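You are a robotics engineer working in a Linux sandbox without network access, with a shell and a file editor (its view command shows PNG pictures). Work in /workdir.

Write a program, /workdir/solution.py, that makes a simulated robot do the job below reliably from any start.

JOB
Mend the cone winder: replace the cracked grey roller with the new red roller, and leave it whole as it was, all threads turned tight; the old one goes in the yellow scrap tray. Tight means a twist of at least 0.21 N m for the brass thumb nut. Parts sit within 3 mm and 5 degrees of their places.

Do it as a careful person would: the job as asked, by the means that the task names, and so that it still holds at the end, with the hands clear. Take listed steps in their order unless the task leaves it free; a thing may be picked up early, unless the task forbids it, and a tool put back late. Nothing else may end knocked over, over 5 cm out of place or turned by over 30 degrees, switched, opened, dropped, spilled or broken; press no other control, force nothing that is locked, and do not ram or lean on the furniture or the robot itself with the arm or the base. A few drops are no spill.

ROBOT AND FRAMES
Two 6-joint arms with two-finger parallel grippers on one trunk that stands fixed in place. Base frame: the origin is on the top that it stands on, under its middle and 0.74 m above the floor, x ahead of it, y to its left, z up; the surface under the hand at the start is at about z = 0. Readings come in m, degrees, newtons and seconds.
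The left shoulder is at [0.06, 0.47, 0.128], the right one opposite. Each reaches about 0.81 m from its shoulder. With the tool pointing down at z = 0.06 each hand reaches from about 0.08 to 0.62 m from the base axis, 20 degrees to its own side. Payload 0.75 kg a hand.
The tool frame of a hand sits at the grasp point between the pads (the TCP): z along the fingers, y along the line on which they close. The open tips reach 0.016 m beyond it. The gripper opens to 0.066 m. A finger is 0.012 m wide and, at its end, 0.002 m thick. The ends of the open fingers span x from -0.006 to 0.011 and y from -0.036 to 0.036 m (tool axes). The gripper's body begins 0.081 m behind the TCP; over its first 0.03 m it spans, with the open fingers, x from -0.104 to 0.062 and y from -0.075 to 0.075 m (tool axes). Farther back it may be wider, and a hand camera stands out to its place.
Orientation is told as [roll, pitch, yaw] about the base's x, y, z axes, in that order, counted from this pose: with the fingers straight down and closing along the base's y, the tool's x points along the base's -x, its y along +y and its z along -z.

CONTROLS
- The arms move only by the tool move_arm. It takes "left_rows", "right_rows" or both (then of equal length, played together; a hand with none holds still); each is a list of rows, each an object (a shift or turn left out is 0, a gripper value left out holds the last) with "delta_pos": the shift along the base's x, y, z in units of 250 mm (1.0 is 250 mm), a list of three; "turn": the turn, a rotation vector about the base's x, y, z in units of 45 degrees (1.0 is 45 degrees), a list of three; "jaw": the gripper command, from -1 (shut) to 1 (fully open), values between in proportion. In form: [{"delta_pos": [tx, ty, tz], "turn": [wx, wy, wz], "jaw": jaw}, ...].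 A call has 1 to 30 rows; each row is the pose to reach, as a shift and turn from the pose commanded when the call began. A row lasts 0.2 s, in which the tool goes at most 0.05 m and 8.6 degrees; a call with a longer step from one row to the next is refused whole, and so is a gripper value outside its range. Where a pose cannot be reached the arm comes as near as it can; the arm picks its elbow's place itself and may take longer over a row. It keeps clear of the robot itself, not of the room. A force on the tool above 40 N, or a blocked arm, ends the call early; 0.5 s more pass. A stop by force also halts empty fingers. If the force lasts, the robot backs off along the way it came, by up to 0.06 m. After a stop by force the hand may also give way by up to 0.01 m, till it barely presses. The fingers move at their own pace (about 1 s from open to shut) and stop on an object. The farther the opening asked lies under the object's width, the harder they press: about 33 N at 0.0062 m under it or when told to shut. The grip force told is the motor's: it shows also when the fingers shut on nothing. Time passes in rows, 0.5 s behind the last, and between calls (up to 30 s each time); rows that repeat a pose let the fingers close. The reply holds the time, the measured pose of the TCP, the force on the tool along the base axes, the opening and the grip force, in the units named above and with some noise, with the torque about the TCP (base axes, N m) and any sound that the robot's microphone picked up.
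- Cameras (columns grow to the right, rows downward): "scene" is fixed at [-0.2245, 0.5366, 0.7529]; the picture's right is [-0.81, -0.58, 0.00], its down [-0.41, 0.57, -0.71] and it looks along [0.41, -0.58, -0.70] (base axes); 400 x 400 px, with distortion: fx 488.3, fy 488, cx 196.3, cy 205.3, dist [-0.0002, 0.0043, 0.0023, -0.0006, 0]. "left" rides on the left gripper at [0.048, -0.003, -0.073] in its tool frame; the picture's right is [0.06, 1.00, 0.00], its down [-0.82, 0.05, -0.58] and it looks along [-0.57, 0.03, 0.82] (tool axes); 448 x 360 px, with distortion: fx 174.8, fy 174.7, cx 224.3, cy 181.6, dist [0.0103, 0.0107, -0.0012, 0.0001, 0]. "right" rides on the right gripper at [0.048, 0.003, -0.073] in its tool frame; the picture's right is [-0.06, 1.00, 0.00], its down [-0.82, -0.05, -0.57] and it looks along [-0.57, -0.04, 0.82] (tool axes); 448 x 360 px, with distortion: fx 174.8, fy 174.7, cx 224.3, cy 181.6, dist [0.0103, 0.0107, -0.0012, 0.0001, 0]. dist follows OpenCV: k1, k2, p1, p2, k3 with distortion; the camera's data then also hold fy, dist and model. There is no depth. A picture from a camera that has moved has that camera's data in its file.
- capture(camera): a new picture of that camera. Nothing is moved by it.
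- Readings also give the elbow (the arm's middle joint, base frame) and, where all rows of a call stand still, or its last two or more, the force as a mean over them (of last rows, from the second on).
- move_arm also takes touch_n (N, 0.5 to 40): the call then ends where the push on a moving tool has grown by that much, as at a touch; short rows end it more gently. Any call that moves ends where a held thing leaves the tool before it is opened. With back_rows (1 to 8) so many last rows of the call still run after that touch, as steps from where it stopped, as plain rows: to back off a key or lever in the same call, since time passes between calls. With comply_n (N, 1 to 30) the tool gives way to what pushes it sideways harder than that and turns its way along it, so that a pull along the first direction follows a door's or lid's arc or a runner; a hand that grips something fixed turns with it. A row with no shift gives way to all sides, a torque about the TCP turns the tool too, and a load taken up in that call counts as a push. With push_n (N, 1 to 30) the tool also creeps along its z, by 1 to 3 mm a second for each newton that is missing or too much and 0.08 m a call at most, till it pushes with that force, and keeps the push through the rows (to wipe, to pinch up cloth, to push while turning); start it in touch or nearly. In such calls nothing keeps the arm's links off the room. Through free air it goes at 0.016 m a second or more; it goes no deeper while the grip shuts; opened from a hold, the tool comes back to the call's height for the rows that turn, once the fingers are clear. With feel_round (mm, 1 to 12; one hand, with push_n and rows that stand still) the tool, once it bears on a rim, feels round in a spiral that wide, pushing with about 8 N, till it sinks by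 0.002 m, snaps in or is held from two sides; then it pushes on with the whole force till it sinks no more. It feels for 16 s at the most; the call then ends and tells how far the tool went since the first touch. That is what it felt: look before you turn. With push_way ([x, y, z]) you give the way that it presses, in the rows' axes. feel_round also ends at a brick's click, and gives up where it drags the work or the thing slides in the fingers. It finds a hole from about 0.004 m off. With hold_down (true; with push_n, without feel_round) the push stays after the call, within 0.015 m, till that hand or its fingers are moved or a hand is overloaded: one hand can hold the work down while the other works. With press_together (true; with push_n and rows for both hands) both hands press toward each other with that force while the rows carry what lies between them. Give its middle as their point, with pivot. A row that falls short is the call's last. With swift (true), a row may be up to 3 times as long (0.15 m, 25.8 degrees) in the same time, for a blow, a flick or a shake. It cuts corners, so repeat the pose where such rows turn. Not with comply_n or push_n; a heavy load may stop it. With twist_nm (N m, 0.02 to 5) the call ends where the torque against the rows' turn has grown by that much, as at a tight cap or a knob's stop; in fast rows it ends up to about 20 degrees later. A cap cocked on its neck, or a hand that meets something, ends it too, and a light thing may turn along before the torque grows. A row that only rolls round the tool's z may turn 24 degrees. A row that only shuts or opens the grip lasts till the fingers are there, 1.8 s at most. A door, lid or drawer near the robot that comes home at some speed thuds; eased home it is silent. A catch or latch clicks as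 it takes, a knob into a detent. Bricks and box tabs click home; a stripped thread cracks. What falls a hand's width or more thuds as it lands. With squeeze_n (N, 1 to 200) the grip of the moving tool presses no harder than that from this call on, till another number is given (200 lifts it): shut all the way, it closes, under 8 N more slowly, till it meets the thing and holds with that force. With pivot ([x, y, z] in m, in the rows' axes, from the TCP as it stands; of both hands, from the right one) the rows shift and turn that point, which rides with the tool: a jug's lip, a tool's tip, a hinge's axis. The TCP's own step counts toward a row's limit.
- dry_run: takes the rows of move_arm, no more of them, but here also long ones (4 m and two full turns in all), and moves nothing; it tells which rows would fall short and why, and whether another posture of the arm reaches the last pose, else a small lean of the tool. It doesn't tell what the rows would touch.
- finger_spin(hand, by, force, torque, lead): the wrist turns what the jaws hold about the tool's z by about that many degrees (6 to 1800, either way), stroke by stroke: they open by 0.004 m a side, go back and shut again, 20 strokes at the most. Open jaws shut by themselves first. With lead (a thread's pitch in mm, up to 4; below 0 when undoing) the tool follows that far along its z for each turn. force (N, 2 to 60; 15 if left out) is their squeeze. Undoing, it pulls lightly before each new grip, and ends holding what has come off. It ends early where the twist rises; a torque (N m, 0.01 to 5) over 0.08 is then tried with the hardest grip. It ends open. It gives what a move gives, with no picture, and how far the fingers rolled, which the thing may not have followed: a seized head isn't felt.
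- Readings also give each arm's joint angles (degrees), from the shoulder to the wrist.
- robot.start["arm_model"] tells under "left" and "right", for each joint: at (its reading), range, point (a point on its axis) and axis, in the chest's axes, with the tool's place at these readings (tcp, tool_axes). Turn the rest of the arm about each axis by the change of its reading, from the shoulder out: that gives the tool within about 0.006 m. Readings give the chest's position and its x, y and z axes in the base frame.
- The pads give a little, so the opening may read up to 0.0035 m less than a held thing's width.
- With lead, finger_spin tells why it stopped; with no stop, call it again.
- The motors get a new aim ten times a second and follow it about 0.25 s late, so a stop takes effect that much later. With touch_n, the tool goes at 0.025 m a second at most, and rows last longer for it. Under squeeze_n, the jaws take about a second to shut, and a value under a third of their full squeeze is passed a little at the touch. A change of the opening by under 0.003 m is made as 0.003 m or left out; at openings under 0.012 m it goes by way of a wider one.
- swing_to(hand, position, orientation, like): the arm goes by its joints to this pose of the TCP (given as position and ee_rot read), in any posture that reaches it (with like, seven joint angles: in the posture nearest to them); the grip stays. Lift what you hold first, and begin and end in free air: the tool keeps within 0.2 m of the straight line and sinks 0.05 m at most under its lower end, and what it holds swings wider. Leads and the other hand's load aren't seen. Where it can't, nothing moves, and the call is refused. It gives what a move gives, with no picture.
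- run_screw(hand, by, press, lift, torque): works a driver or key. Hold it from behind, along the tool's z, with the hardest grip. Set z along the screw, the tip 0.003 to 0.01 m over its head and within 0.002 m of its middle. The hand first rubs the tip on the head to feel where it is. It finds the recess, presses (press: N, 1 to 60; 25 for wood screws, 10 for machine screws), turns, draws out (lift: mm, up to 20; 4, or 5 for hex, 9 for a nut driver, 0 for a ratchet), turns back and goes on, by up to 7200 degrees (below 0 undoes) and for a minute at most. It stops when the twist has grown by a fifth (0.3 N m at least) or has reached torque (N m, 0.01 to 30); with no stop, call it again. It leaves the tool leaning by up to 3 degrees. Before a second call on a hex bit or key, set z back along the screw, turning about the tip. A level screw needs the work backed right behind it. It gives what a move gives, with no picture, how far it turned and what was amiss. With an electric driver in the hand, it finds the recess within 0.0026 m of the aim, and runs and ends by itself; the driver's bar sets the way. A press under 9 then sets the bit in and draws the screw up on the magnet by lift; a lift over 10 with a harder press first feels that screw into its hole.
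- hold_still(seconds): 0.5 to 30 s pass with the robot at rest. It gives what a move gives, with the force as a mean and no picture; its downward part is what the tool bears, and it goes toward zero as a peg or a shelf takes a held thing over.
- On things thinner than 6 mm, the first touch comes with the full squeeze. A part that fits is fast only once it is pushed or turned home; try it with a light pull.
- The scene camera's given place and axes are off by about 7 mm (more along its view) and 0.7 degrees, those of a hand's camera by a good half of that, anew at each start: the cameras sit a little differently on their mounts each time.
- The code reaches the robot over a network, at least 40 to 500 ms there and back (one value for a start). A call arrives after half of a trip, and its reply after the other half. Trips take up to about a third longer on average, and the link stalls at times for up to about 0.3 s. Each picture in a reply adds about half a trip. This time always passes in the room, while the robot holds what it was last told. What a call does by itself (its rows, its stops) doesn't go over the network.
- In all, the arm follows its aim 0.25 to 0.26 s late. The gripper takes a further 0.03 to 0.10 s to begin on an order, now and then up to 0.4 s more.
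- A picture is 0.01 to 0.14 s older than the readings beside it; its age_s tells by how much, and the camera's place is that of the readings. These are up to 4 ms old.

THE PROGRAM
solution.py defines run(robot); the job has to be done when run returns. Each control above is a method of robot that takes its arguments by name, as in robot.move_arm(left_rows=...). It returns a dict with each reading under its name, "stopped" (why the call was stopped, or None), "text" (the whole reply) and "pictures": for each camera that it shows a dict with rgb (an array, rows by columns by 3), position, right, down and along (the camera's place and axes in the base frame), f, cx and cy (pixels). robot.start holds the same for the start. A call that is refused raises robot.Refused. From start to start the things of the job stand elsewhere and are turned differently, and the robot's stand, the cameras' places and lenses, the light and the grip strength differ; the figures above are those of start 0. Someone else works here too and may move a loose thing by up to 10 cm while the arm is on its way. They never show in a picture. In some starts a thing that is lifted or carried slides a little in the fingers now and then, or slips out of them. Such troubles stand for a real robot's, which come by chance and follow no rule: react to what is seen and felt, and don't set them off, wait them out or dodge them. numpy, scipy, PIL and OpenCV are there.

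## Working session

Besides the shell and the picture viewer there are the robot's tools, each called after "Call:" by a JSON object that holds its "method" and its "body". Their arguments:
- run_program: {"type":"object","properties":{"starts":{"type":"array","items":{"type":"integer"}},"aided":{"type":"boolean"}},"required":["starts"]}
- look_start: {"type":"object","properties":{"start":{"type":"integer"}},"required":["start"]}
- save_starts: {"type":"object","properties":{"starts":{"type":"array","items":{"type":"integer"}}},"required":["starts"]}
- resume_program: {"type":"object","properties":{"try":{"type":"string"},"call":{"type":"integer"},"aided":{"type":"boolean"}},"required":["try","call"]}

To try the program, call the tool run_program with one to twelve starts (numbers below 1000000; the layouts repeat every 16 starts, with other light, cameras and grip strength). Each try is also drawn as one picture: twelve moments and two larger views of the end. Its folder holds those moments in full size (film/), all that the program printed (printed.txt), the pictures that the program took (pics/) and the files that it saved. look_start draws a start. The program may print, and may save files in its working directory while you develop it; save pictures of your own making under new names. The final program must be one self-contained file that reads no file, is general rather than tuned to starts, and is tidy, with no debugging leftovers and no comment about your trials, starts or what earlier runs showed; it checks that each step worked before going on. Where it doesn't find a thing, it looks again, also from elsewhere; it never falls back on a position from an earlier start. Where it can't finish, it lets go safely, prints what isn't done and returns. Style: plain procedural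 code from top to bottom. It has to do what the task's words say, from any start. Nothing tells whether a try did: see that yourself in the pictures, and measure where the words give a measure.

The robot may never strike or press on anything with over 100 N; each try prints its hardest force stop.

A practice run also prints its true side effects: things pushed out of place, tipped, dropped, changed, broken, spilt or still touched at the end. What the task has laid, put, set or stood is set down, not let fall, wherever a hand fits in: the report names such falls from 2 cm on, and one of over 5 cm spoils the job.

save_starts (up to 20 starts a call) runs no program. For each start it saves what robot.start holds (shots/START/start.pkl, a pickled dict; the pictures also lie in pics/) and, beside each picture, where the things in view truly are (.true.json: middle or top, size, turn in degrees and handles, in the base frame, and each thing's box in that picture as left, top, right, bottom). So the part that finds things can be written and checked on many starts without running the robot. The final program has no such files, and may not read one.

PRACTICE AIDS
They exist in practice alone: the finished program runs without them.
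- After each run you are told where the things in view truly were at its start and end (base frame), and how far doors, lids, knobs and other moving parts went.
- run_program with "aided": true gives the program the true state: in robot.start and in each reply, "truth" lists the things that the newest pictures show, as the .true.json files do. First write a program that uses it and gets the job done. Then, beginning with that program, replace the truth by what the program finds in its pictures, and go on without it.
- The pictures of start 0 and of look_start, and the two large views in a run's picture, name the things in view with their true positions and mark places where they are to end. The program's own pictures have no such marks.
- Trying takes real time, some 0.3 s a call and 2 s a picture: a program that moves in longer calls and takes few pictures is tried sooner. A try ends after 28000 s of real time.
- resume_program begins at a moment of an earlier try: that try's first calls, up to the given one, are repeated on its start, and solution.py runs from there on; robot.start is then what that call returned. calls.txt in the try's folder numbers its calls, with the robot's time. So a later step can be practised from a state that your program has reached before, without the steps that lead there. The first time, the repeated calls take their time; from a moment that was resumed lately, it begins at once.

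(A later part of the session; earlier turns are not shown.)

```bash
cd /workdir && ls && wc -l src/*.py && cat mk.sh && cat dev/hooks.py && cat src/a_geom.py src/b_arm.py
```

```text
__pycache__
dev
mk.sh
mont.py
pics
runs
shots
solution.py
src
src_021
src_034
src_047
src_057
src_062
src_065
src_075
src_085
start0
   96 src/a_geom.py
  276 src/b_arm.py
  265 src/c_see.py
  174 src/d_model.py
   61 src/e_cal.py
  998 src/f_job.py
 1870 total
#!/bin/bash
cat src/[a-z]_*.py "$@" dev/hooks.py > solution.py && python3 -m py_compile solution.py


# ======== development hooks (not part of the final program)
import pickle as _pickle, time as _time, traceback as _tb, copy as _copy
_LOG=[];_FITS=[];_STATES=[];_J={};_DEPTH=[0]
class _Proxy:
    def __init__(s,r): s._r=r;s.start=r.start;s.Refused=r.Refused
    def __getattr__(s,n):
        f=getattr(s._r,n)
        def g(**k):
            try: r=f(**k)
            except s._r.Refused as e:
                print('REFUSED',n,e);_LOG.append((n,k,e.args));raise
            _LOG.append((n,k,r))
            extra=[l for l in r['text'].split('\n') if l and not l.startswith(('clock','left_','right_','chest','taken','stops so far')) and 'joints allow' not in l and 'stops so far' not in l]
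            if (r.get('stopped') or extra) and n!='dry_run': _say('!! %s t=%s stopped=%s %s'%(n,r.get('clock'),r.get('stopped'),' | '.join(extra)[:300]))
            return r
        return g
np.set_printoptions(precision=2,suppress=True,linewidth=200)
_OUT=[]
def _say(s):
    line='%4d %s%s'%(len(_LOG),' '*_DEPTH[0],s);_OUT.append(line)
    if s.startswith(('XX','!!')) and 'torque grew' not in s and not ('out of reach' in s and sum('out of reach' in o for o in _OUT)>3): print(line[:150])
def fmt(e): return '[%s | %s]'%(' '.join('%.1f'%v for v in e[:3]*1e3),' '.join('%.1f'%v for v in e[3:]/DEG))
_fit=fit
def fit(view,bodies,guess,sigma,mask,*a,**k):
    f=_fit(view,bodies,guess,sigma,mask,*a,**k)
    n=[i+1 for i,l in enumerate(_LOG) if l[0]=='capture' and any(p is view.picture for p in l[2]['pictures'].values())]
    found,_=match_edges(view,bodies,f.pose,mask,2);cam=inverse(f.pose)@view.camera
    _FITS.append(dict(call=n[0] if n else 0,uv=project(view,cam,found[:,:3]),miss=edge_misses(view,cam,found),share=f.share,count=f.count,pose=f.pose,guess=guess,camera=view.camera,tool=view.tool,width=view.width,nb=len(bodies),fitted=dict(_J['job'].fitted) if _J else None,sigma=sigma))
    return f
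def _last(): F=_FITS[-1];return 'f%d %.2f/%d'%(len(_FITS)-1,F['share'],F['count'])
def _arm(a):
    r=a.reply;n=a.name
    return 'w %.1f F %s b %.1f Tz %.2f'%(a.width*1e3,np.round(r[n+'_contact_force']).astype(int),support(a),r[n+'_ft_torque'][2])
def _freeze(job):
    d={k:v for k,v in vars(job).items() if k not in('left','right')}
    for n in('left','right'): d[n]={k:v for k,v in vars(getattr(job,n)).items() if k not in('robot',)}
    return _copy.deepcopy(d)
def _wrap(name,after=None,head=False):
    if name not in globals(): return
    f=globals()[name]
    def g(*a,**k):
        if a and hasattr(a[0],'fitted'): _J['job']=a[0]
        if head:
            _say('%s %s'%(name,[x for x in a if isinstance(x,str)] or ''));_DEPTH[0]+=1
            if _J: _STATES.append((len(_LOG),name,_freeze(_J['job'])))
        try: r=f(*a,**k)
        except Trouble as t:
            if not hasattr(t,'told'): t.told=1;_say('XX %s: %s'%(name,t))
            raise
        finally:
            if head: _DEPTH[0]-=1
        if after:
            s=after(r,*a,**k)
            if s: _say(s)
        return r
    g.__name__=name;globals()[name]=g
def _look(r,job,arm,*a,**k):
    s='look %s W %s'%(_last(),fmt(np.r_[arm.winder[:3,3],Rotation.from_matrix(arm.winder[:3,:3]).as_euler('xyz')]))
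    if arm.held:
        F=_FITS[-2];s+=' held %.2f/%d grip %s seat %s'%(F['share'],F['count'],fmt(gap(np.eye(4),inverse(grip_on(arm.held))@arm.grip)),fmt(gap(np.eye(4),inverse(arm.winder@PARTS[arm.held].seat)@arm.pose@arm.grip)))
    return s
for _n in 'push_clear choose_spots screw_on lay_for_righting close_in give_up take_off unscrew set_down take_from_table put_on run_down pass_tip draw_off locate retire tighten recover park scrap refit prepare'.split(): _wrap(_n,head=True)
_wrap('look',_look)
_wrap('slide',lambda r,arm,goal,point=(0,0,0),*a,**k:'slide %s %s %s'%(r,fmt(miss_at(arm.pose,goal,point)),_arm(arm)))
_wrap('settle',lambda r,arm,goal,point=(0,0,0),*a,**k:'settle %s %s'%(r,fmt(miss_at(arm.pose,goal,point))) if not r or len(a)<3 else None)
_wrap('survey',lambda r,job,arm:'survey %s %s mount %s zeros %s shares %s'%(r,arm.name,fmt(arm.cal[:6]),arm.cal[6:12]/DEG,[round(F['share'],2) for F in _FITS[-8:]]))
_wrap('seat_offset',lambda r,job,arm,name,*a:'seat %s %s %s'%(name,_last(),r is not None and fmt(r)))
def _loose(r,job,arm,view,name,near,radius,*a):
    idx=[k for k,F in enumerate(_FITS) if F['call']==_FITS[-1]['call']]
    def tag(p):
        k=[k for k in idx if _FITS[k]['pose'] is p];return 'f%d %.2f/%d'%(k[0],_FITS[k[0]]['share'],_FITS[k[0]]['count']) if k else ''
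    top=sorted(idx,key=lambda k:-_FITS[k]['share']*min(_FITS[k]['count'],30))[:2]
    return 'loose %s %s'%('; '.join('%s %s %d %s'%(k,(p[:3,3]*1e3).round().astype(int),round(yaw_of(p)/DEG),tag(p)) for k,p in r[:2]),'' if r else 'none, best '+str(['%s %s'%(tag(_FITS[k]['pose']),(_FITS[k]['pose'][:3,3]*1e3).round().astype(int)) for k in top]))
_wrap('see_loose',_loose)
_wrap('reach_for',lambda r,*a:'no reach' if r is None else 'reach yaw %.0f tilt %.0f'%(yaw_of(r)/DEG,np.arccos(min(1,-r[2,2]))/DEG) if abs(abs(yaw_of(r))-90*DEG)>5*DEG or r[2,2]>-0.99 else None)
_wrap('go_over',lambda r,job,arm,goal:'carried at %.0f'%(1e3*lowest(arm,arm.pose)) if arm.held else None)
_wrap('choose_spots',lambda r,job,arm:'spots %s'%{k:v[:2,3] for k,v in job.spots.items()})
_wrap('check_place',lambda r,job,arm,name:'stands %s %s'%(_last(),fmt(gap(_FITS[-1]['guess'],_FITS[-1]['pose']))))
_wrap('dip',lambda r,arm,depth:'dip %.1f -> %s %s'%(depth*1e3,fmt(gap(np.eye(4),over_seat(arm))),_arm(arm)))
_wrap('nudge',lambda r,arm,goal,point=None,rise=None,**k:'step Tz %.2f w %.1f %s'%(arm.reply[arm.name+'_ft_torque'][2],arm.width*1e3,fmt(gap(np.eye(4),over_seat(arm)))) if arm.held and _STATES and _STATES[-1][1]=='tighten' else None)
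def _roll(r,arm,by,**k):
    name=arm.held;rel=inverse(arm.winder@PARTS[name].seat)@arm.pose@grip_on(name)
    if abs(by)<10*DEG: return 'step Tz %.2f w %.1f'%(arm.reply[arm.name+'_ft_torque'][2],arm.width*1e3)
    return 'roll %s %s %s'%(r,fmt(gap(np.eye(4),rel)),_arm(arm))
_wrap('roll',_roll)
STEPS=[(t,globals().get(s.__name__,s),a,b) for t,s,a,b in STEPS]
def _thaw(d,robot):
    job=SimpleNamespace(**{'tray':[],'unsure':set(),'centres':{'core':np.zeros(2)},**d})
    for n in('left','right'): setattr(job,n,SimpleNamespace(robot=robot,**{'keep_out':CORNER,**d[n]}))
    _J['job']=job
    return job
_SENDS=[];_send=send
def send(arm,path,plays,**k):
    q0,p0=arm.q,arm.play.copy();r=_send(arm,path,plays,**k)
    _SENDS.append((len(_LOG),arm.name,q0,path[-1],p0,plays[-1],arm.q,arm.effort,arm.tied,arm.width,support(arm),arm.pose));return r
_run=run
def run(robot):
    t=_time.process_time()
    try: _run(_Proxy(robot))
    except Exception as e: print('EXC',repr(e),[(f.name,f.lineno) for f in _tb.extract_tb(e.__traceback__) if f.name!='g'])
    finally:
        open('trace.txt','w').write('\n'.join(_OUT)+'\n')
        _pickle.dump((_J.get('start',robot.start),_LOG,_FITS,_STATES,_freeze(_J['job']) if _J else None,_SENDS),open('log.pkl','wb'));print('cpu',round(_time.process_time()-t,1),'calls',len(_LOG),'pics',sum(l[0]=='capture' for l in _LOG))
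_wrap('see_grip',lambda r,job,arm,view:'grip %s %s %s'%(r,_last(),fmt(gap(np.eye(4),inverse(grip_on(arm.held))@arm.grip))) if not r or _FITS[-1]['sigma'] is not IN_HAND or _STATES[-1][1] in('close_in',) else None)
_wrap('lies_in',lambda r,*a:'in tray %s'%r)
_wrap('push_clear',lambda r,job,arm,name,kind,pose:'pushed %s from %s to %s tool yaw %.0f axis %s'%(r,(pose[:3,3]*1e3).round(),(job.places[name][1][:3,3]*1e3).round(),yaw_of(arm.pose)/DEG,arm.pose[:2,2]))
_wrap('find_keep_out',lambda r,*a:'keep out %s'%('CORNER' if r is CORNER else (r[0].low[1:3,:2]*1e3).round().tolist()))
_wrap('wiggle',lambda r,arm:'wiggle -> %s %s'%(fmt(gap(np.eye(4),over_seat(arm))),_arm(arm)))
"""Mend the cone winder: swap the cracked grey roller for the new red one."""
from itertools import islice, product
from types import SimpleNamespace

import cv2
import numpy as np
from scipy import ndimage
from scipy.spatial.transform import Rotation

MM = 1e-3
DEG = np.pi / 180


# ---------------------------------------------------------------- poses

def frame(rot=None, pos=(0, 0, 0)):
    pose = np.eye(4)
    if rot is not None:
        pose[:3, :3] = rot
    pose[:3, 3] = pos
    return pose


def turn(vector):
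    return cv2.Rodrigues(np.array(vector, float))[0]


def shift(x, y, z):
    return frame(pos=(x, y, z))


def twist(six):
    return frame(turn(six[3:]), six[:3])


def flat(x, y, yaw=0.0, z=0.0):
    """The pose of a thing that stands upright."""
    return frame(turn([0, 0, yaw]), (x, y, z))


def down(yaw, lean=0.0):
    """The pose of a tool that points down, its tips leaning away from its camera."""
    return frame(turn([0, 0, yaw]) @ turn([0, -lean, 0]) @ np.diag([-1.0, 1.0, -1.0]))


def inverse(pose):
    return frame(pose[:3, :3].T, -pose[:3, :3].T @ pose[:3, 3])


def apply(pose, points):
    return np.asarray(points) @ pose[:3, :3].T + pose[:3, 3]


def gap(a, b):
    """The shift and the turn from pose a to pose b, in their common axes."""
    return np.r_[b[:3, 3] - a[:3, 3], Rotation.from_matrix(b[:3, :3] @ a[:3, :3].T).as_rotvec()]


def moved(pose, six):
    return frame(turn(six[3:]) @ pose[:3, :3], pose[:3, 3] + six[:3])


def raised(pose, height):
    return shift(0, 0, height) @ pose


def yaw_of(pose):
    return np.arctan2(-pose[0, 1], pose[1, 1])


def wrap(angle, period=2 * np.pi):
    return (angle + period / 2) % period - period / 2


def squared_up(axes):
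    u, _, vt = np.linalg.svd(np.array(axes, float).T)
    return u @ vt


def solve(residuals, start, sigma, mean=None, soft=None, rounds=4):
    """Robust Gauss-Newton with a Gaussian prior; gives the values and their information matrix."""
    x = np.array(start, float)
    sigma = np.asarray(sigma, float)
    mean = np.zeros(len(x)) if mean is None else mean
    for _ in range(rounds):
        r = residuals(x)
        jac = np.array([(residuals(x + 1e-6 * e) - r) / 1e-6 for e in np.eye(len(x))]).T
        step = np.zeros(len(x))
        for _ in range(3):
            weight = np.ones(len(r)) if soft is None else 1 / (1 + ((r + jac @ step) / soft) ** 2)
            info = jac.T @ (jac * weight[:, None])
            step = -np.linalg.solve(info + np.diag(sigma ** -2), jac.T @ (weight * r) + (x - mean) / sigma ** 2)
        x += step
    return x, info


# ---------------------------------------------------------------- arms

JOINTS = [0, 1, 3, 4, 5, 6]                                     # the third reading is no joint
RUB = np.array([0.27, 0.7, 2.1, 0.08, 0.37, 0.05])              # each joint's friction, in N m
LOAD_RUB = np.array([0, 0.29, 0, 0, 0, 0])                      # and how much more per N m of weight
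TRAIL = np.array([0.5, 0.39, 0.145, 0.8, 0.33, 3.0]) * DEG      # how far it trails its command per N m of that
SAG = np.array([0, 0.14, 0.07, 0, 0, 0]) * DEG                  # per N m of weight, seen by the motors
LEAST = np.array([0, 0.5, 0.2, 0, 0, 0]) * DEG                  # the heavy joints make no smaller steps
WIGGLE = np.array([0.6, 0, 0, 0, 0.8, 2.0]) * DEG               # enough to shift a held part within its play
FELT = [1, 2, 4]                                                # the joints whose friction shows in the readings
OPEN = 0.066

# An arm's calibration: camera mount (6), joint zeros (6), unread flex per N m (6).
CAL_MEAN = np.r_[np.zeros(12), np.array([0, 0.05, 0.05, 0.3, 0.3, 0]) * DEG]
CAL_SIGMA = np.r_[[4 * MM] * 3, [0.4 * DEG] * 3, [2.5 * DEG] * 6,
                  np.array([0.001, 0.04, 0.04, 0.4, 0.4, 0.001]) * DEG]


def read_pose(reply, name):
    rot = Rotation.from_euler("xyz", reply[name + "_ee_rot"], degrees=True).as_matrix()
    return frame(rot, reply[name + "_position"]) @ down(0)


def camera_pose(picture):
    return frame(squared_up([picture["right"], picture["down"], picture["along"]]), picture["position"])


def make_arm(robot, name):
    start = robot.start
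    model = start["arm_model"][name]
    chest = frame(squared_up(start["chest axes"]), start["chest position"])
    axes = np.array(model["axis"])[JOINTS] @ chest[:3, :3].T
    arm = SimpleNamespace(
        robot=robot, name=name, zero=np.array(model["at"])[JOINTS] * DEG,
        axes=axes / np.linalg.norm(axes, axis=1)[:, None], points=apply(chest, np.array(model["point"])[JOINTS]),
        home=chest @ frame(squared_up(model["tool_axes"]), model["tcp"]),
        mount=inverse(read_pose(start, name)) @ camera_pose(start["pictures"][name]),
        cal=CAL_MEAN.copy(), play=np.zeros(6), jaw=1.0, held=None, grip=None, tied=False, winder=None, keep_out=[])
    take_reply(arm, start)
    arm.aim = aim_for(arm, arm.q, arm.play)
    return arm


def forward(arm, q):
    """The tool's pose, the Jacobian and the joints' places at these joint angles."""
    pose, axes, points = np.eye(4), [], []
    for axis, point, angle in zip(arm.axes, arm.points, q - arm.zero):
        axes.append(pose[:3, :3] @ axis)
        points.append(apply(pose, point))
        rot = turn(axis * angle)
        pose = pose @ frame(rot, point - rot @ point)
    pose = pose @ arm.home
    axes, points = np.array(axes), np.array(points)
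    return pose, np.vstack([np.cross(axes, pose[:3, 3] - points).T, axes.T]), points


def backward(arm, pose, q):
    """Joint angles near q that reach the pose, or come as near as they can."""
    for _ in range(25):
        now, jac, _ = forward(arm, q)
        miss = gap(now, pose)
        if np.abs(miss).max() < 2e-5:
            break
        step = np.linalg.solve(jac.T @ jac + 1e-6 * np.eye(6), jac.T @ miss)
        q = q + step * min(1, 0.3 / np.abs(step).max())
    return q


def weight_torque(arm, q):
    pose, jac, points = forward(arm, q)
    masses = [(2, 0.8, (points[1] + points[2]) / 2), (4, 0.9, (points[2] + points[4]) / 2),
              (6, 0.9, apply(pose, [0, 0, -0.12]))]
    torque = np.zeros(6)
    for count, mass, centre in masses:
        lever = np.cross(centre - points[:count], [0, 0, -9.81 * mass])
        torque[:count] += (jac[3:, :count].T * lever).sum(1)
    return torque


def bend(cal, torque):
    """How far the true joint angles lie from the motors' readings."""
    return cal[6:12] + cal[12:18] * torque


def true_pose(arm, q):
    return forward(arm, q + bend(arm.cal, weight_torque(arm, q)))[0]


def true_mount(arm, cal):
    return moved(arm.mount, cal[:6])


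def take_reply(arm, reply):
    name = arm.name
    arm.reply = reply
    arm.q = backward(arm, read_pose(reply, name), np.array(reply[name + "_joint angles"])[JOINTS] * DEG)
    arm.pose = true_pose(arm, arm.q)
    arm.width = reply[name + "_gripper_width"]
    _, jac, points = forward(arm, arm.q)
    levers = np.cross(jac[3:].T, points[4] - points)
    arm.effort = (0.1 * weight_torque(arm, arm.q) - levers @ reply[name + "_contact_force"]
                  - jac[3:].T @ reply[name + "_ft_torque"])


def friction(arm, q):
    return RUB + LOAD_RUB * np.abs(weight_torque(arm, q))


def support(arm):
    """The upward force on the tool that the friction of shoulder and elbow doesn't explain."""
    rub = friction(arm, arm.q)
    forces = -(arm.effort - np.clip(arm.effort, -rub, rub))[1:3] / forward(arm, arm.q)[1][2, 1:3]
    return forces[np.abs(forces).argmax()]


def aim_for(arm, q, play):
    return q + play - SAG * weight_torque(arm, q)


def joints_for(arm, pose, q):
    """The readings near q at which the tool truly has this pose."""
    offset = bend(arm.cal, weight_torque(arm, q))
    return backward(arm, pose, q + offset) - offset


def rows_for(arm, aims):
    origin = forward(arm, arm.aim)[0]
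    steps = [gap(origin, forward(arm, aim)[0]) for aim in aims]
    return {arm.name + "_rows": [{"delta_pos": list(step[:3] / 0.25), "turn": list(step[3:] / (45 * DEG)),
                                  "jaw": arm.jaw} for step in steps]}


def reaches(arm, *poses):
    """Whether the arm gets through these poses with its elbow bent and without meeting the robot itself."""
    path = np.array([joints_for(arm, pose, arm.q) for pose in poses])
    return path[:, 2].min() > 45 * DEG and "short" not in arm.robot.dry_run(**rows_for(arm, path))["text"]


def send(arm, path, plays, **options):
    """Runs a path of joint angles, each commanded that far ahead of its joint as plays tell."""
    offset = arm.aim - aim_for(arm, arm.q, arm.play)
    aims = [aim_for(arm, q, play) + offset for q, play in zip(path, plays)]
    take_reply(arm, arm.robot.move_arm(**rows_for(arm, aims), **options))
    stopped = bool(arm.reply["stopped"])
    arm.aim, arm.play = aims[-1], path[-1] + plays[-1] - arm.q
    if stopped:
        arm.play = SAG * weight_torque(arm, arm.q)
        arm.aim = arm.q
    if not arm.tied:
        band = TRAIL * friction(arm, arm.q)
        arm.play = np.clip(arm.play, -band, band)
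        arm.play[FELT] = np.clip(TRAIL * arm.effort, -2 * band, 2 * band)[FELT]
        arm.aim = arm.aim + (1 if stopped else 0.2) * (aim_for(arm, arm.q, arm.play) - arm.aim)
    return not stopped


def follow(arm, poses, **options):
    """Runs through these true poses, leading each joint by its friction."""
    path, plays = [], []
    q, play = arm.q, arm.play
    for pose in poses:
        ahead = joints_for(arm, pose, q)
        band = TRAIL * friction(arm, ahead)
        play = np.clip(play + 12 * (ahead - q), -band, band)
        q = ahead
        path.append(q)
        plays.append(play)
    return send(arm, path, plays, **options)


def travel(arm, goals, pace):
    """Goes through these poses, starting and ending each call gently; pace is the longest row."""
    poses = [arm.pose, *goals]
    ways = np.array([gap(a, b) for a, b in zip(poses, goals)])
    ends = np.r_[0, np.linalg.norm(ways.reshape(-1, 2, 3) / [[pace], [6 * DEG]], axis=2).max(1).cumsum()]
    calls = int(ends[-1] / 18) + 1
    t = np.linspace(0, 1, int(1.5 * ends[-1] / calls) + 5)[1:]
    for call in range(calls):
        marks = np.interp((call + t * t * (3 - 2 * t)) * ends[-1] / calls, ends, range(len(ends)))
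        legs = np.minimum(marks.astype(int), len(ways) - 1)
        if not follow(arm, [moved(poses[k], ways[k] * (mark - k)) for k, mark in zip(legs, marks)]):
            return False
    return True


def miss_at(pose, goal, point):
    """The shift and turn left from pose to goal, at a point that rides with the tool."""
    return gap(pose @ shift(*point), goal @ shift(*point))


def step_to(arm, q, pace=2 * MM, **options):
    """A short move by the joints; one that isn't to move is left slack."""
    step, band = q - arm.q, TRAIL * friction(arm, q)
    band[1:3] += np.clip(np.sign(step) * arm.play - band, 0, [0, 1.6 * DEG, 0.6 * DEG, 0, 0, 0])[1:3]
    play = np.clip(10 * step, -band, band)
    way = gap(forward(arm, arm.q + arm.play)[0], forward(arm, q + play)[0])
    count = int(np.clip(max(np.linalg.norm(way[:3]) / pace, np.linalg.norm(way[3:]) / (7.5 * DEG)) + 1, 2, 28))
    parts = np.r_[1:count + 1, count, count] / count
    return send(arm, [arm.q + step * u for u in parts],
                [arm.play + (play - arm.play) * min(1, 2 * u) for u in parts], **options)


def nudge(arm, goal, point=(0, 0, 0), rise=None, **options):
    """Brings the point over a nearby goal and rises by so much, if it can be without the heavy joints."""
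    goal = raised(goal, 0 if rise is None else rise - miss_at(arm.pose, goal, point)[2])
    for resting in ([], [1], [1, 2])[2 if rise == 0 else 0:]:
        q, free = arm.q.copy(), np.setdiff1d(range(6), resting)
        weight = 1 / np.array([0.1 * MM, 0.1 * MM, 0.1 * MM if 2 in free else 1, 0.4 * DEG, 0.4 * DEG, 0.1 * DEG])
        for _ in range(4):
            pose, jac = true_pose(arm, q), forward(arm, q)[1]
            jac[:3] += np.cross(jac[3:].T, pose[:3, :3] @ point).T
            miss = miss_at(pose, goal, point)
            q[free] += np.linalg.lstsq(jac[:, free] * weight[:, None], miss * weight, rcond=None)[0]
        heaviest = len(resting) + 1
        if abs(q - arm.q)[heaviest] >= LEAST[heaviest] or abs(rise or 0) > 5 * MM:
            break
    return np.abs(q - arm.q)[:5].max() < 20 * DEG and step_to(arm, q, **options)


def settle(arm, goal, point=(0, 0, 0), within=0.4 * MM, height=1.5 * MM, tries=8):
    """Brings the point that rides with the tool onto its place at a nearby goal; False if something is in the way."""
    for left in range(tries, 0, -1):
        miss = miss_at(arm.pose, goal, point)
        coarse = (abs(miss[2]) > height or np.hypot(*miss[3:5]) > 1 * DEG) and left > 2
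        if not coarse and np.hypot(*miss[:2]) < within and abs(miss[5]) < 0.6 * DEG:
            break
        if not nudge(arm, goal, point, None if coarse else 0):
            return False
    return np.linalg.norm(miss_at(arm.pose, goal, point)[:3]) < height + 3 * MM


def slide(arm, goal, point=(0, 0, 0), stride=8 * MM, force=4):
    """Goes straight up or down to the goal, keeping the point on its upright line; False if it is held back."""
    way = np.sign(miss_at(arm.pose, goal, point)[2])
    for _ in range(int(3 * abs(miss_at(arm.pose, goal, point)[2]) / stride) + 5):
        left = way * miss_at(arm.pose, goal, point)[2]
        if left < 1.2 * MM:
            return True
        if not nudge(arm, goal, point, way * left / np.ceil(left / stride)) or -way * support(arm) > force:
            return False
    return way * miss_at(arm.pose, goal, point)[2] < 3 * MM


def dip(arm, depth):
    """Lowers the tool a little by the shoulder alone, which keeps it best on its line."""
    q = arm.q.copy()
    q[1] -= depth / forward(arm, q)[1][2, 1]
    return step_to(arm, q)


def wiggle(arm):
    """Keeps pressing as it does, and rubs the tool to and fro by the light joints, each at its own rate."""
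    phases = np.linspace(0, 2 * np.pi, 29)[1:, None] * [1, 0, 0, 0, 4, 3]
    return send(arm, arm.q + np.sin(phases) * WIGGLE, [arm.play] * len(phases))


def set_jaw(arm, width, **options):
    arm.jaw = float(np.clip(2 * width / OPEN - 1, -1, 1))
    take_reply(arm, arm.robot.move_arm(**{arm.name + "_rows": [{"jaw": arm.jaw}]}, **options))


def capture(arm):
    """A picture from the hand's camera, with the arm's state at that moment."""
    picture = arm.robot.capture(camera=arm.name)["pictures"][arm.name]
    q = backward(arm, camera_pose(picture) @ inverse(arm.mount), arm.q)
    view = SimpleNamespace(picture=picture, image=picture["rgb"].astype(np.float32), q=q,
                           torque=weight_torque(arm, q), width=arm.width)
    aim_view(arm, view)
    return view


def aim_view(arm, view):
    view.tool = forward(arm, view.q + bend(arm.cal, view.torque))[0]
    view.camera = view.tool @ true_mount(arm, arm.cal)
```

```bash
cd /workdir && cat src/c_see.py src/d_model.py
```

```text
# ---------------------------------------------------------------- outlines in pictures

TABLE_HUE = (-0.165, 0.18)
GLARE = 235  # the brightness from which edges fade


def project(view, camera, points):
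    pic = view.picture
    local = (np.asarray(points) - camera[:3, 3]) @ camera[:3, :3]
    depth = np.maximum(local[..., 2], MM)
    x, y = np.clip(local[..., 0] / depth, -3, 3), np.clip(local[..., 1] / depth, -3, 3)
    k1, k2, p1, p2, k3 = pic["dist"]
    r = x * x + y * y
    gain = 1 + r * (k1 + r * (k2 + r * k3))
    return np.stack([pic["cx"] + pic["f"] * (x * gain + 2 * p1 * x * y + p2 * (r + 2 * x * x)),
                     pic["cy"] + pic["fy"] * (y * gain + p1 * (r + 2 * y * y) + 2 * p2 * x * y)], -1)


def sample(image, pixels, outside=None):
    pixels = pixels.astype(np.float32)
    border = cv2.BORDER_REPLICATE if outside is None else cv2.BORDER_CONSTANT
    return cv2.remap(image, pixels[..., 0], pixels[..., 1], cv2.INTER_LINEAR, borderMode=border,
                     borderValue=outside or 0)


def profiles(view, pixels, normals, steps):
    """The colours along each normal, averaged a little along the edge."""
    along = normals[:, ::-1] * [1, -1]
    line = steps[None, :, None] * normals[:, None]
    return sum(sample(view.image, (pixels + side * along)[:, None] + line) for side in (-1, 0, 1)) / 3


def find_edges(view, pixels, normals, tone, reach):
    """How far along each outward normal the tone ends, and how sharply."""
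    steps = np.arange(-reach - 3, reach + 3.01, 0.5)
    light = np.log(profiles(view, pixels, normals, steps) + 12)
    slope = 2 * ndimage.gaussian_filter1d(light, 1.6, axis=1, order=1, mode="nearest")
    if tone == ANY:
        slope = np.linalg.norm(slope - 0.6 * slope.mean(2, keepdims=True), axis=2)
    else:
        slope = -slope @ np.array(tone)
    best = np.argmax(slope * np.exp(-0.5 * (steps / (1.2 * reach)) ** 2) * (np.abs(steps) <= reach), axis=1)
    offset, strength = steps[best], slope[np.arange(len(best)), best]
    for _ in range(2):
        colours = profiles(view, pixels + offset[:, None] * normals, normals, np.arange(-2.5, 2.51, 0.5)) ** 2.2
        outer = colours[:, -2:].mean(1)
        contrast = colours[:, :2].mean(1) - outer
        cover = ((colours[:, 2:-2] - outer[:, None]) * contrast[:, None]).sum((1, 2))
        offset = offset + np.clip(0.5 * cover / ((contrast ** 2).sum(1) + 1e-6) - 1.75, -0.6, 0.6)
    return offset, strength


def corners_of(*bodies):
    return np.vstack([ring for body in bodies for ring in (body.low, body.high)])


def footprint(corners):
    """The outermost of these corners as seen from above, counter-clockwise."""
    return cv2.convexHull(np.float32(corners[:, :2]))[:, 0].astype(float)


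def segments(body, eye):
    """The pairs of corners that make up a convex body's edges from this eye.

    Kinds: its outline at the top, bottom and sides; the ridge round the end that faces the eye, or all of that end.
    """
    low, high = body.low, body.high
    n = len(low)
    i = np.arange(n)
    j = (i + 1) % n
    up = high.mean(0) - low.mean(0)
    side = (np.cross(low[j] - low, high - low) * (eye - low)).sum(1) > 0
    top, bottom = up @ (eye - high[0]) > 0, up @ (eye - low[0]) < 0
    end = np.c_[i, j] + (0 if bottom else n)
    kinds = {"t": np.c_[i + n, j + n][side != top], "b": np.c_[i, j][side != bottom],
             "s": np.c_[j, j + n][side != side[j]], "r": end[side & (top | bottom)], "e": end}
    return np.vstack([kinds[kind] for kind in body.edges])


def outline(view, camera, body):
    """Evenly spread points of the body's outline, their pixels and outward normals."""
    corners = corners_of(body)
    seen = project(view, camera, corners)
    pairs = segments(body, camera[:3, 3])
    lengths = np.clip(np.linalg.norm(seen[pairs[:, 1]] - seen[pairs[:, 0]], axis=1), 1e-6, 500)
    ends = np.r_[0, np.cumsum(lengths)]
    marks = np.arange(1.25, ends[-1], 2.5)
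    k = np.searchsorted(ends, marks) - 1
    a, b = corners[pairs[k, 0]], corners[pairs[k, 1]]
    points = a + (b - a) * ((marks - ends[k]) / lengths[k])[:, None]
    pixels, normals = edge_normals(view, camera, points, b - a)
    inward = ((pixels - project(view, camera, corners.mean(0))) * normals).sum(1) < 0
    normals[inward] *= -1
    return points, pixels, normals


def edge_normals(view, camera, points, tangents):
    pixels = project(view, camera, points)
    normals = (project(view, camera, points + 1e-4 * tangents) - pixels)[:, ::-1] * [-1, 1]
    return pixels, normals / (np.linalg.norm(normals, axis=1)[:, None] + 1e-12)


def cover(mask, view, camera, corners, margin=2):
    hull = cv2.convexHull(np.round(project(view, camera, corners)).astype(np.int32))
    cv2.fillConvexPoly(mask, hull, 1)
    if margin:
        cv2.polylines(mask, [hull], True, 1, 2 * margin + 1)


def hidden(view, things=(), margin=2):
    """The pixels that the fingers, the picture's rim and these (bodies, pose) pairs hide."""
    mask = np.ones(view.image.shape[:2], np.uint8)
    mask[3:-3, 3:-3] = 0
    if view.tool is not None:
        for corners in finger_hulls(view.width):
            cover(mask, view, view.camera, apply(view.tool, corners), margin)
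    for bodies, pose in things:
        for body in bodies:
            cover(mask, view, view.camera, apply(pose, corners_of(body)), margin)
    return mask


def hues_of(view):
    """Each pixel's hue, the logarithms of red over green and of green over blue, less the cast seen on the table."""
    light = cv2.GaussianBlur(view.image, (0, 0), 0.6)
    hues = -np.diff(np.log(light + 10))
    green = (hues[..., 1] - hues[..., 0] > 0.2) & (hues < [0.15, 0.6]).all(2) & (light[..., 1] > 50)
    cast = np.median(np.r_[hues[green], [TABLE_HUE]], axis=0) - TABLE_HUE
    return hues - cast * np.interp(light.mean(2, keepdims=True), [225, 250], [1, 0])


def of_hue(view, hue):
    """The pixels that have this hue, or one that glare has paled."""
    hues, hue = hues_of(view), np.array(hue)
    depth = np.clip(hues @ hue / (hue @ hue), np.interp(view.image.max(2), [130, 240], [0.8, 0.3]), 1.1)
    return np.linalg.norm(hues - depth[..., None] * hue, axis=2) < 0.15 + 0.1 * depth * np.hypot(*hue)


def silhouette(view):
    """The view with all that isn't green table made plain light, which hides glints and shadows."""
    light = np.interp(np.linalg.norm(hues_of(view) - TABLE_HUE, axis=2), [0.13, 0.27], [100, 200])
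    light = cv2.GaussianBlur(cv2.morphologyEx(np.float32(light), cv2.MORPH_CLOSE, np.ones((3, 3))), (0, 0), 0.7)
    return SimpleNamespace(**{**vars(view), "image": np.dstack([light] * 3)})


def filled_share(view, bodies, pose, mask, pixels):
    """How much of what shows of the bodies is made up of these pixels."""
    inside = np.zeros_like(mask)
    for body in bodies:
        cover(inside, view, view.camera, apply(pose, corners_of(body)), 0)
    inside = inside > mask
    return (inside & pixels).sum() / max(inside.sum(), 1)


def is_free(mask, pixels):
    index = np.clip(np.round(pixels).astype(int), 0, [mask.shape[1] - 1, mask.shape[0] - 1])
    return mask[index[..., 1], index[..., 0]] == 0


def match_edges(view, bodies, pose, mask, reach):
    """Pairs the visible outlines of the bodies, listed front to back, with edges of the picture."""
    camera = inverse(pose) @ view.camera
    mask = mask.copy()
    found = [np.zeros((0, 8))]
    for body in bodies:
        if body.tone is not None and reach <= body.reach:
            points, pixels, normals = outline(view, camera, body)
            free = is_free(mask, pixels)
            if free.any():
                points, pixels, normals = points[free], pixels[free], normals[free]
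                offset, strength = find_edges(view, pixels, normals, body.tone, reach)
                sharp = strength > 0.025
                washed_out = ~sharp & (sample(view.image, pixels[None])[0].mean(1) > GLARE)
                found.append(np.c_[points, pixels + offset[:, None] * normals, normals, sharp][~washed_out])
        if body.hides:
            cover(mask, view, camera, corners_of(body))
    found = np.vstack(found)
    return found[found[:, 7] > 0, :7], len(found)


def edge_misses(view, camera, found):
    return ((project(view, camera, found[:, :3]) - found[:, 3:5]) * found[:, 5:7]).sum(1)


def fit(view, bodies, guess, sigma, mask, reaches, pivot=0.0):
    """Fits a thing's pose to the picture; sigma tells how far it may shift and turn about a point up its own axis."""
    def pose_at(y):
        return guess @ shift(0, 0, pivot) @ twist(y) @ shift(0, 0, -pivot)

    x, info, good, count = np.zeros(6), np.zeros((6, 6)), 0, 0
    for reach in reaches:
        found, count = match_edges(view, bodies, pose_at(x), mask, reach)
        if len(found) < 8:
            return SimpleNamespace(pose=guess, info=np.zeros((6, 6)), share=0.0, count=0)
        noise = max(1.0, reach / 2)

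        def misses(y):
            return edge_misses(view, inverse(pose_at(y)) @ view.camera, found) / noise

        x, info = solve(misses, x, sigma, soft=0.45, rounds=2)
        good = int((np.abs(misses(x)) * noise < 0.7).sum())
    return SimpleNamespace(pose=pose_at(x), info=info, share=good / count, count=good)


def plane_pixels(view, xs, ys, height):
    return project(view, view.camera, np.stack(np.meshgrid(xs, ys, [height], indexing="ij"), -1)[:, :, 0])


def edge_map(view, mask, xs, ys, height, tone):
    """The directions of the edges on a level plane: signed for a tone, else as doubled angles."""
    pixels = plane_pixels(view, xs, ys, height)
    light = cv2.GaussianBlur(np.log(sample(view.image, pixels) + 12), (0, 0), 1.2)
    dx, dy = np.gradient(light, axis=(0, 1))
    if tone == ANY:
        dx, dy = [d - 0.6 * d.mean(2, keepdims=True) for d in (dx, dy)]
        edges = ((dx + 1j * dy) ** 2).sum(2) / ((dx ** 2 + dy ** 2).sum(2) + 0.025 ** 2)
    else:
        edges = -(dx + 1j * dy) @ np.array(tone)
        edges /= np.hypot(np.abs(edges), 0.03)
    return edges * is_free(mask, pixels)


def level_rings(body):
    """The level rings that stand for a body in a search."""
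    if np.ptp(body.high[:, 2]) > MM:
        ring = footprint(corners_of(body))
        return [np.c_[ring, np.full(len(ring), corners_of(body)[:, 2].mean())]]
    return [body.high, body.low] if body.high[0, 2] - body.low[0, 2] > 0.03 else [body.high]


def ring_marks(ring, cell):
    """Evenly spread points of a level ring and its outward normals, as complex numbers."""
    corners = np.r_[ring, ring[:1]] @ [1, 1j, 0]
    ends = np.r_[0, np.cumsum(np.abs(np.diff(corners)))]
    marks = np.arange(cell / 2, ends[-1], cell)
    sides = np.diff(corners)[np.searchsorted(ends, marks) - 1]
    return np.interp(marks, ends, corners), -1j * sides / np.abs(sides)


def search(view, bodies, mask, centre, radius, yaws, cell, count):
    """The upright poses within radius of centre that match the picture's edges best."""
    outlined = [b for b in bodies if b.tone is not None and b.reach > 5]
    half = int(np.hypot(*corners_of(*outlined)[:, :2].T).max() / cell) + 2
    steps = np.arange(-half - int(radius / cell), half + int(radius / cell) + 1) * cell
    xs, ys = centre[0] + steps, centre[1] + steps
    scores = np.zeros((len(yaws), len(steps) - 2 * half, len(steps) - 2 * half))
    for body in outlined:
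        for ring in level_rings(body):
            edges = edge_map(view, mask, xs, ys, centre[2] + ring[0, 2], body.tone)
            points, normals = ring_marks(ring, cell)
            for score, spin in zip(scores, np.exp(1j * np.array(yaws))):
                pattern = np.zeros((2 * half + 1, 2 * half + 1), complex)
                index = np.round(points * spin / cell) + half * (1 + 1j)
                np.add.at(pattern, (index.real.astype(int), index.imag.astype(int)),
                          (normals * spin) ** (2 if body.tone == ANY else 1))
                for part in (np.real, np.imag):
                    score += cv2.matchTemplate(np.float32(part(edges)), np.float32(part(pattern)), cv2.TM_CCORR)
    poses = []
    for _ in range(count):
        k, i, j = np.unravel_index(scores.argmax(), scores.shape)
        poses.append(flat(xs[i + half], ys[j + half], yaws[k], centre[2]))
        scores[:, max(i - 5, 0):i + 6, max(j - 5, 0):j + 6] = -np.inf
    return poses


# ---------------------------------------------------------------- shapes, in mm
# The winder's frame lies on the table under the roller's pin, its x toward the yarn guide, its y along the bar.

ANY = "any"
BLUE = (0.0, -1.0, 1.0)
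WARM = (0.7, 0.0, -0.7)
RED = (0.7, -0.7, 0.0)
YELLOW = (0.4, 0.3, -0.7)
DARK = (-0.3, -0.3, -0.3)


def body(low, high, tone=None, edges="tbs", reach=99, hides=True):
    """A convex body between two rings of corners; one without a tone only hides what lies behind it."""
    return SimpleNamespace(low=low * MM, high=high * MM, tone=tone, edges=edges, reach=reach, hides=hides)


def cone(x, y, r0, z0, r1, z1, *args, **kwargs):
    angle = np.arange(36) * 10 * DEG
    rings = [np.c_[x + r * np.cos(angle), y + r * np.sin(angle), z + 0 * angle] for r, z in ((r0, z0), (r1, z1))]
    return body(*rings, *args, **kwargs)


def rim(x, y, r, z, tone, reach=99):
    return cone(x, y, r, z - 0.02, r, z, tone, "tb", reach, False)


def slab(x0, x1, y0, y1, z0, z1, round_by, *args, **kwargs):
    r = round_by
    corners = []
    for k, centre in enumerate([(x1 - r, y1 - r), (x0 + r, y1 - r), (x0 + r, y0 + r), (x1 - r, y0 + r)]):
        angle = (k + np.linspace(0, 1, 7 if r > 3 else 2)) * np.pi / 2
        corners.append(centre + r * np.c_[np.cos(angle), np.sin(angle)])
    corners = np.vstack(corners)
    return body(*[np.c_[corners, np.full(len(corners), z)] for z in (z0, z1)], *args, **kwargs)


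def wedge(x0, x1, y0, y1, z, inward, tone=None):
    """A body that stands on a rectangle, and whose two faces toward -x and +x lean inward by so much."""
    return body(*[np.array([[x1 - b, y1, h], [x0 + a, y1, h], [x0 + a, y0, h], [x1 - b, y0, h]])
                  for a, b, h in ((0, 0, 0), (*inward, z))], tone)


def placed(bodies, pose, reach=99):
    """The bodies at this pose; their edges count only once a fit is within reach pixels."""
    return [SimpleNamespace(**{**vars(b), "low": apply(pose, b.low), "high": apply(pose, b.high),
                               "reach": min(b.reach, reach)}) for b in bodies]


def roller_shape(tone):
    return [rim(0, 0, 4.35, 48, DARK, 5), rim(0, 0, 8, 48, ANY, 5), cone(0, 0, 8, 16, 8, 48, ANY, "s", 3),
            cone(0, 0, 20, 0, 20, 16, tone)]


CORE = [rim(0, 0, 4.55, 85, DARK, 5), rim(0, 0, 11.55, 85, ANY), cone(0, 0, 23, 0, 13.2, 83, ANY, "sb")]
NUT = [rim(0, 0, 3.35, 15, DARK, 3), rim(0, 0, 13.75, 15, ANY), cone(0, 0, 13.75, 3.5, 13.75, 15, ANY, "b", 2)]
UPTURNED_NUT = [NUT[0], cone(0, 0, 8, 11.5, 8, 15, DARK, "b", 3)] + placed(NUT[1:], shift(0, 0, -3.5 * MM))
ROLLER_SIDE = [cone(0, 0, 20, 0, 20, 16, ANY), cone(0, 0, 8, 16, 8, 48, ANY, "ts")]
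BAR = [rim(0, 0, 8.8, 8, ANY, 3), rim(47, 0, 3.8, 8, ANY, 2), rim(-47, 0, 3.8, 8, ANY, 2),
       slab(-60.7, 60.7, -12.75, 12.75, 0.2, 7.9, 0.2, ANY)]
BAR_SIDE = [cone(x, 0, r, 0, r, 8, ANY, "e", 3, False) for x, r in ((0, 8.8), (47, 3.8), (-47, 3.8))] + [
    slab(-60.7, 60.7, -12.75, 12.75, 0.2, 7.9, 0.2, ANY, "tbsr")]
TRAY = [slab(-67, 67, -67, 67, 2, 25, 12, YELLOW)]
TRAY_INSIDE = [slab(-55, 55, -55, 55, 14, 15, 8)]
LEAFLET = [wedge(-96.5, 96.5, -210, 210, 265, (96, 96), ANY)]
AROUND_LEAFLET = [wedge(-106, 250, -245, 245, 275, (100, 0))]
GUIDE = [slab(69, 73, 11, 33, 82, 103, 1), cone(71, 22, 2, 19, 2, 85), cone(71, 22, 6, 14, 6, 19)]
BASE = [cone(0, 47, 9, 14, 8, 40), cone(0, -47, 9, 14, 8, 40), cone(-110, 0, 7, 32, 7, 68),
        cone(-73, 0, 52, 28.4, 52, 31.5, WARM), slab(16.35, 76.3, -42.05, -28.05, 13.98, 14, 0.1, WARM, hides=False),
        slab(-137, 81.7, -64.25, 64.25, 3.9, 13.05, 15.6, BLUE)]

# A finger's gripping face: x of its two long edges at the tip, how they spread behind it, and the tip's z.
FINGER = SimpleNamespace(far=-2.5 * MM, near=8.2 * MM, spread=0.303, tip=17.5 * MM, back=0.7 * MM, taper=0.06)


ROUND, BOTH_WAYS, ONE_WAY = 0.0, np.pi, 2 * np.pi  # the turn after which a thing looks the same again


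def form(shape, hold, width, period=ROUND, aside=2.5):
    """A part as it rests: the height at which the pads take it, how far off the wrist's axis, and the opening."""
    return SimpleNamespace(shape=shape, hold=hold * MM, width=width * MM, period=period, aside=aside * MM)


def lying(shape, tilt, at, width, period=ONE_WAY):
    """The form of a part that has fallen toward x and is taken this far up its axis."""
    tilted = placed(shape, frame(turn([0, tilt * DEG, 0])) @ shift(0, 0, -at * MM))
    height = -corners_of(*tilted)[:, 2].min()
    return form(placed(tilted, shift(0, 0, height)), height / MM + 3, width, period)


FORMS = {
    "core": form(CORE, 54, 34.7),
    "far nut": form(NUT, 14.5, 26.4, aside=0),
    "near nut": form(NUT, 14.5, 26.4, aside=0),
    "bar": form(BAR, 10.5, 25.2, BOTH_WAYS),
    "grey roller": form(roller_shape(ANY), 38, 15.0),
    "red roller": form(roller_shape(RED), 38, 15.0),
    "lying core": lying([cone(0, 0, 23, 0, 13, 85, ANY)], 96.7, 45, 36.5),
    "upturned nut": form(UPTURNED_NUT, 13, 26.4),
    "nut on its rim": lying([cone(0, 0, 13.5, 0, 13.5, 11.5, ANY)], 90, 5.75, 26.4, BOTH_WAYS),
    "bar on its edge": form(placed(BAR_SIDE, frame(turn([np.pi / 2, 0, 0]), (0, 4 * MM, 12.75 * MM))), 25, 7.6,
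                            BOTH_WAYS),
    "roller on its rim": lying(ROLLER_SIDE, 90, 10, 39),
    "lying roller": lying(ROLLER_SIDE, 110.6, 10, 39),
}


def part(seat, tips, hue, falls):
    return SimpleNamespace(seat=seat, tips=np.array(tips) * MM, hue=hue, falls=falls)


PIN_TOP, STUD_TOP = 101, 58
STANDING = ["upturned nut", "bar on its edge"]  # the fallen forms that don't roll
FALLEN_NUT, FALLEN_ROLLER = ["upturned nut", "nut on its rim"], ["roller on its rim", "lying roller"]

# Each part: its foot's place on the winder (turned as the hand comes), the heights of the tips that it has to pass on
# its way down, its hue, and the forms that it may have after a fall.
PARTS = {
    "core": part(flat(0, 0, 180 * DEG, 0.056), [PIN_TOP, 66], (0.05, 0.08), ["lying core"]),
    "far nut": part(flat(0, 0.047, 90 * DEG, 0.048), [STUD_TOP], (0.31, 1.0), FALLEN_NUT),
    "near nut": part(flat(0, -0.047, 90 * DEG, 0.048), [STUD_TOP], (0.31, 1.0), FALLEN_NUT),
    "bar": part(flat(0, 0, 90 * DEG, 0.040), [66, STUD_TOP], (0.05, 0.06), ["bar on its edge"]),
    "grey roller": part(flat(0, 0, 180 * DEG, 0.018), [PIN_TOP], (0.08, 0.12), FALLEN_ROLLER),
    "red roller": part(flat(0, 0, 180 * DEG, 0.018), [PIN_TOP], (1.0, 0.25), FALLEN_ROLLER),
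}
PAD = (0, 0, 0.008)  # the middle of the pads' grip, in the tool's frame
TIPS = np.array([(FINGER.far + FINGER.near) / 2, 0, FINGER.tip])


def grip_on(name, lean=0.0):
    """The pose in the tool's frame in which a form is taken."""
    return inverse(shift(0, 0, FORMS[name].hold) @ down(0, lean) @ shift(-FORMS[name].aside, 0, -PAD[2]))


def winder_bodies(fitted, before=None, reach=0):
    """The winder with parts at these lifts over their seats, front to back; with before, only what hides that part."""
    roller = any("roller" in name for name in fitted)
    posts = [cone(0, y, 3, 48 if "bar" in fitted else 40, 3, STUD_TOP) for y in (47, -47)]
    pin = [cone(0, 0, 4, 66, 4, PIN_TOP), cone(0, 0, 8, 48, 8, 66)] if roller else [cone(0, 0, 4, 18, 4, PIN_TOP)]
    bodies = list(GUIDE)
    for name, each in PARTS.items():
        bodies += {"far nut": pin, "bar": posts}.get(name, [])
        if name == before:
            return bodies
        if name in fitted:
            bodies += placed(FORMS[name].shape, raised(each.seat, fitted[name]), reach)
    return bodies + BASE


def finger_hulls(width):
    def section(side, z, x0, x1, thick):
        return [[x, side * (width / 2 + y * MM), z * MM] for x in (x0 * MM, x1 * MM) for y in (0, thick)]

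    hulls = []
    for side in (-1, 1):
        hulls.append(np.array(section(side, 17.5, -2.5, 9, 3) + section(side, -50, -23, 30, 33)))
        hulls.append(np.array(section(side, -45, -21, 36, 36) + section(side, -66, -42, 36, 36)))
    return hulls


def finger_edges(width):
    """Points on the edges of both gripping faces, and the edges' directions."""
    f = FINGER
    points, tangents = [], []
    for side in (-1, 1):
        far, near = np.linspace(3, 58, 22) * MM, np.linspace(3, 38, 16) * MM
        across = f.far + (f.near - f.far) * np.linspace(0.2, 0.8, 6)
        for x, behind, tangent in [(f.far - f.spread * far, far, [-f.spread, 0, -1]),
                                   (f.near + f.spread * near, near, [-f.spread, 0, 1]),
                                   (across, 0 * across, [-1, 0, 0])]:
            points.append(np.c_[x, side * (width / 2 + f.back + f.taper * behind), f.tip - behind])
            tangents.append(np.tile(side * np.array(tangent), (len(x), 1)))
    return np.vstack(points), np.vstack(tangents)
```

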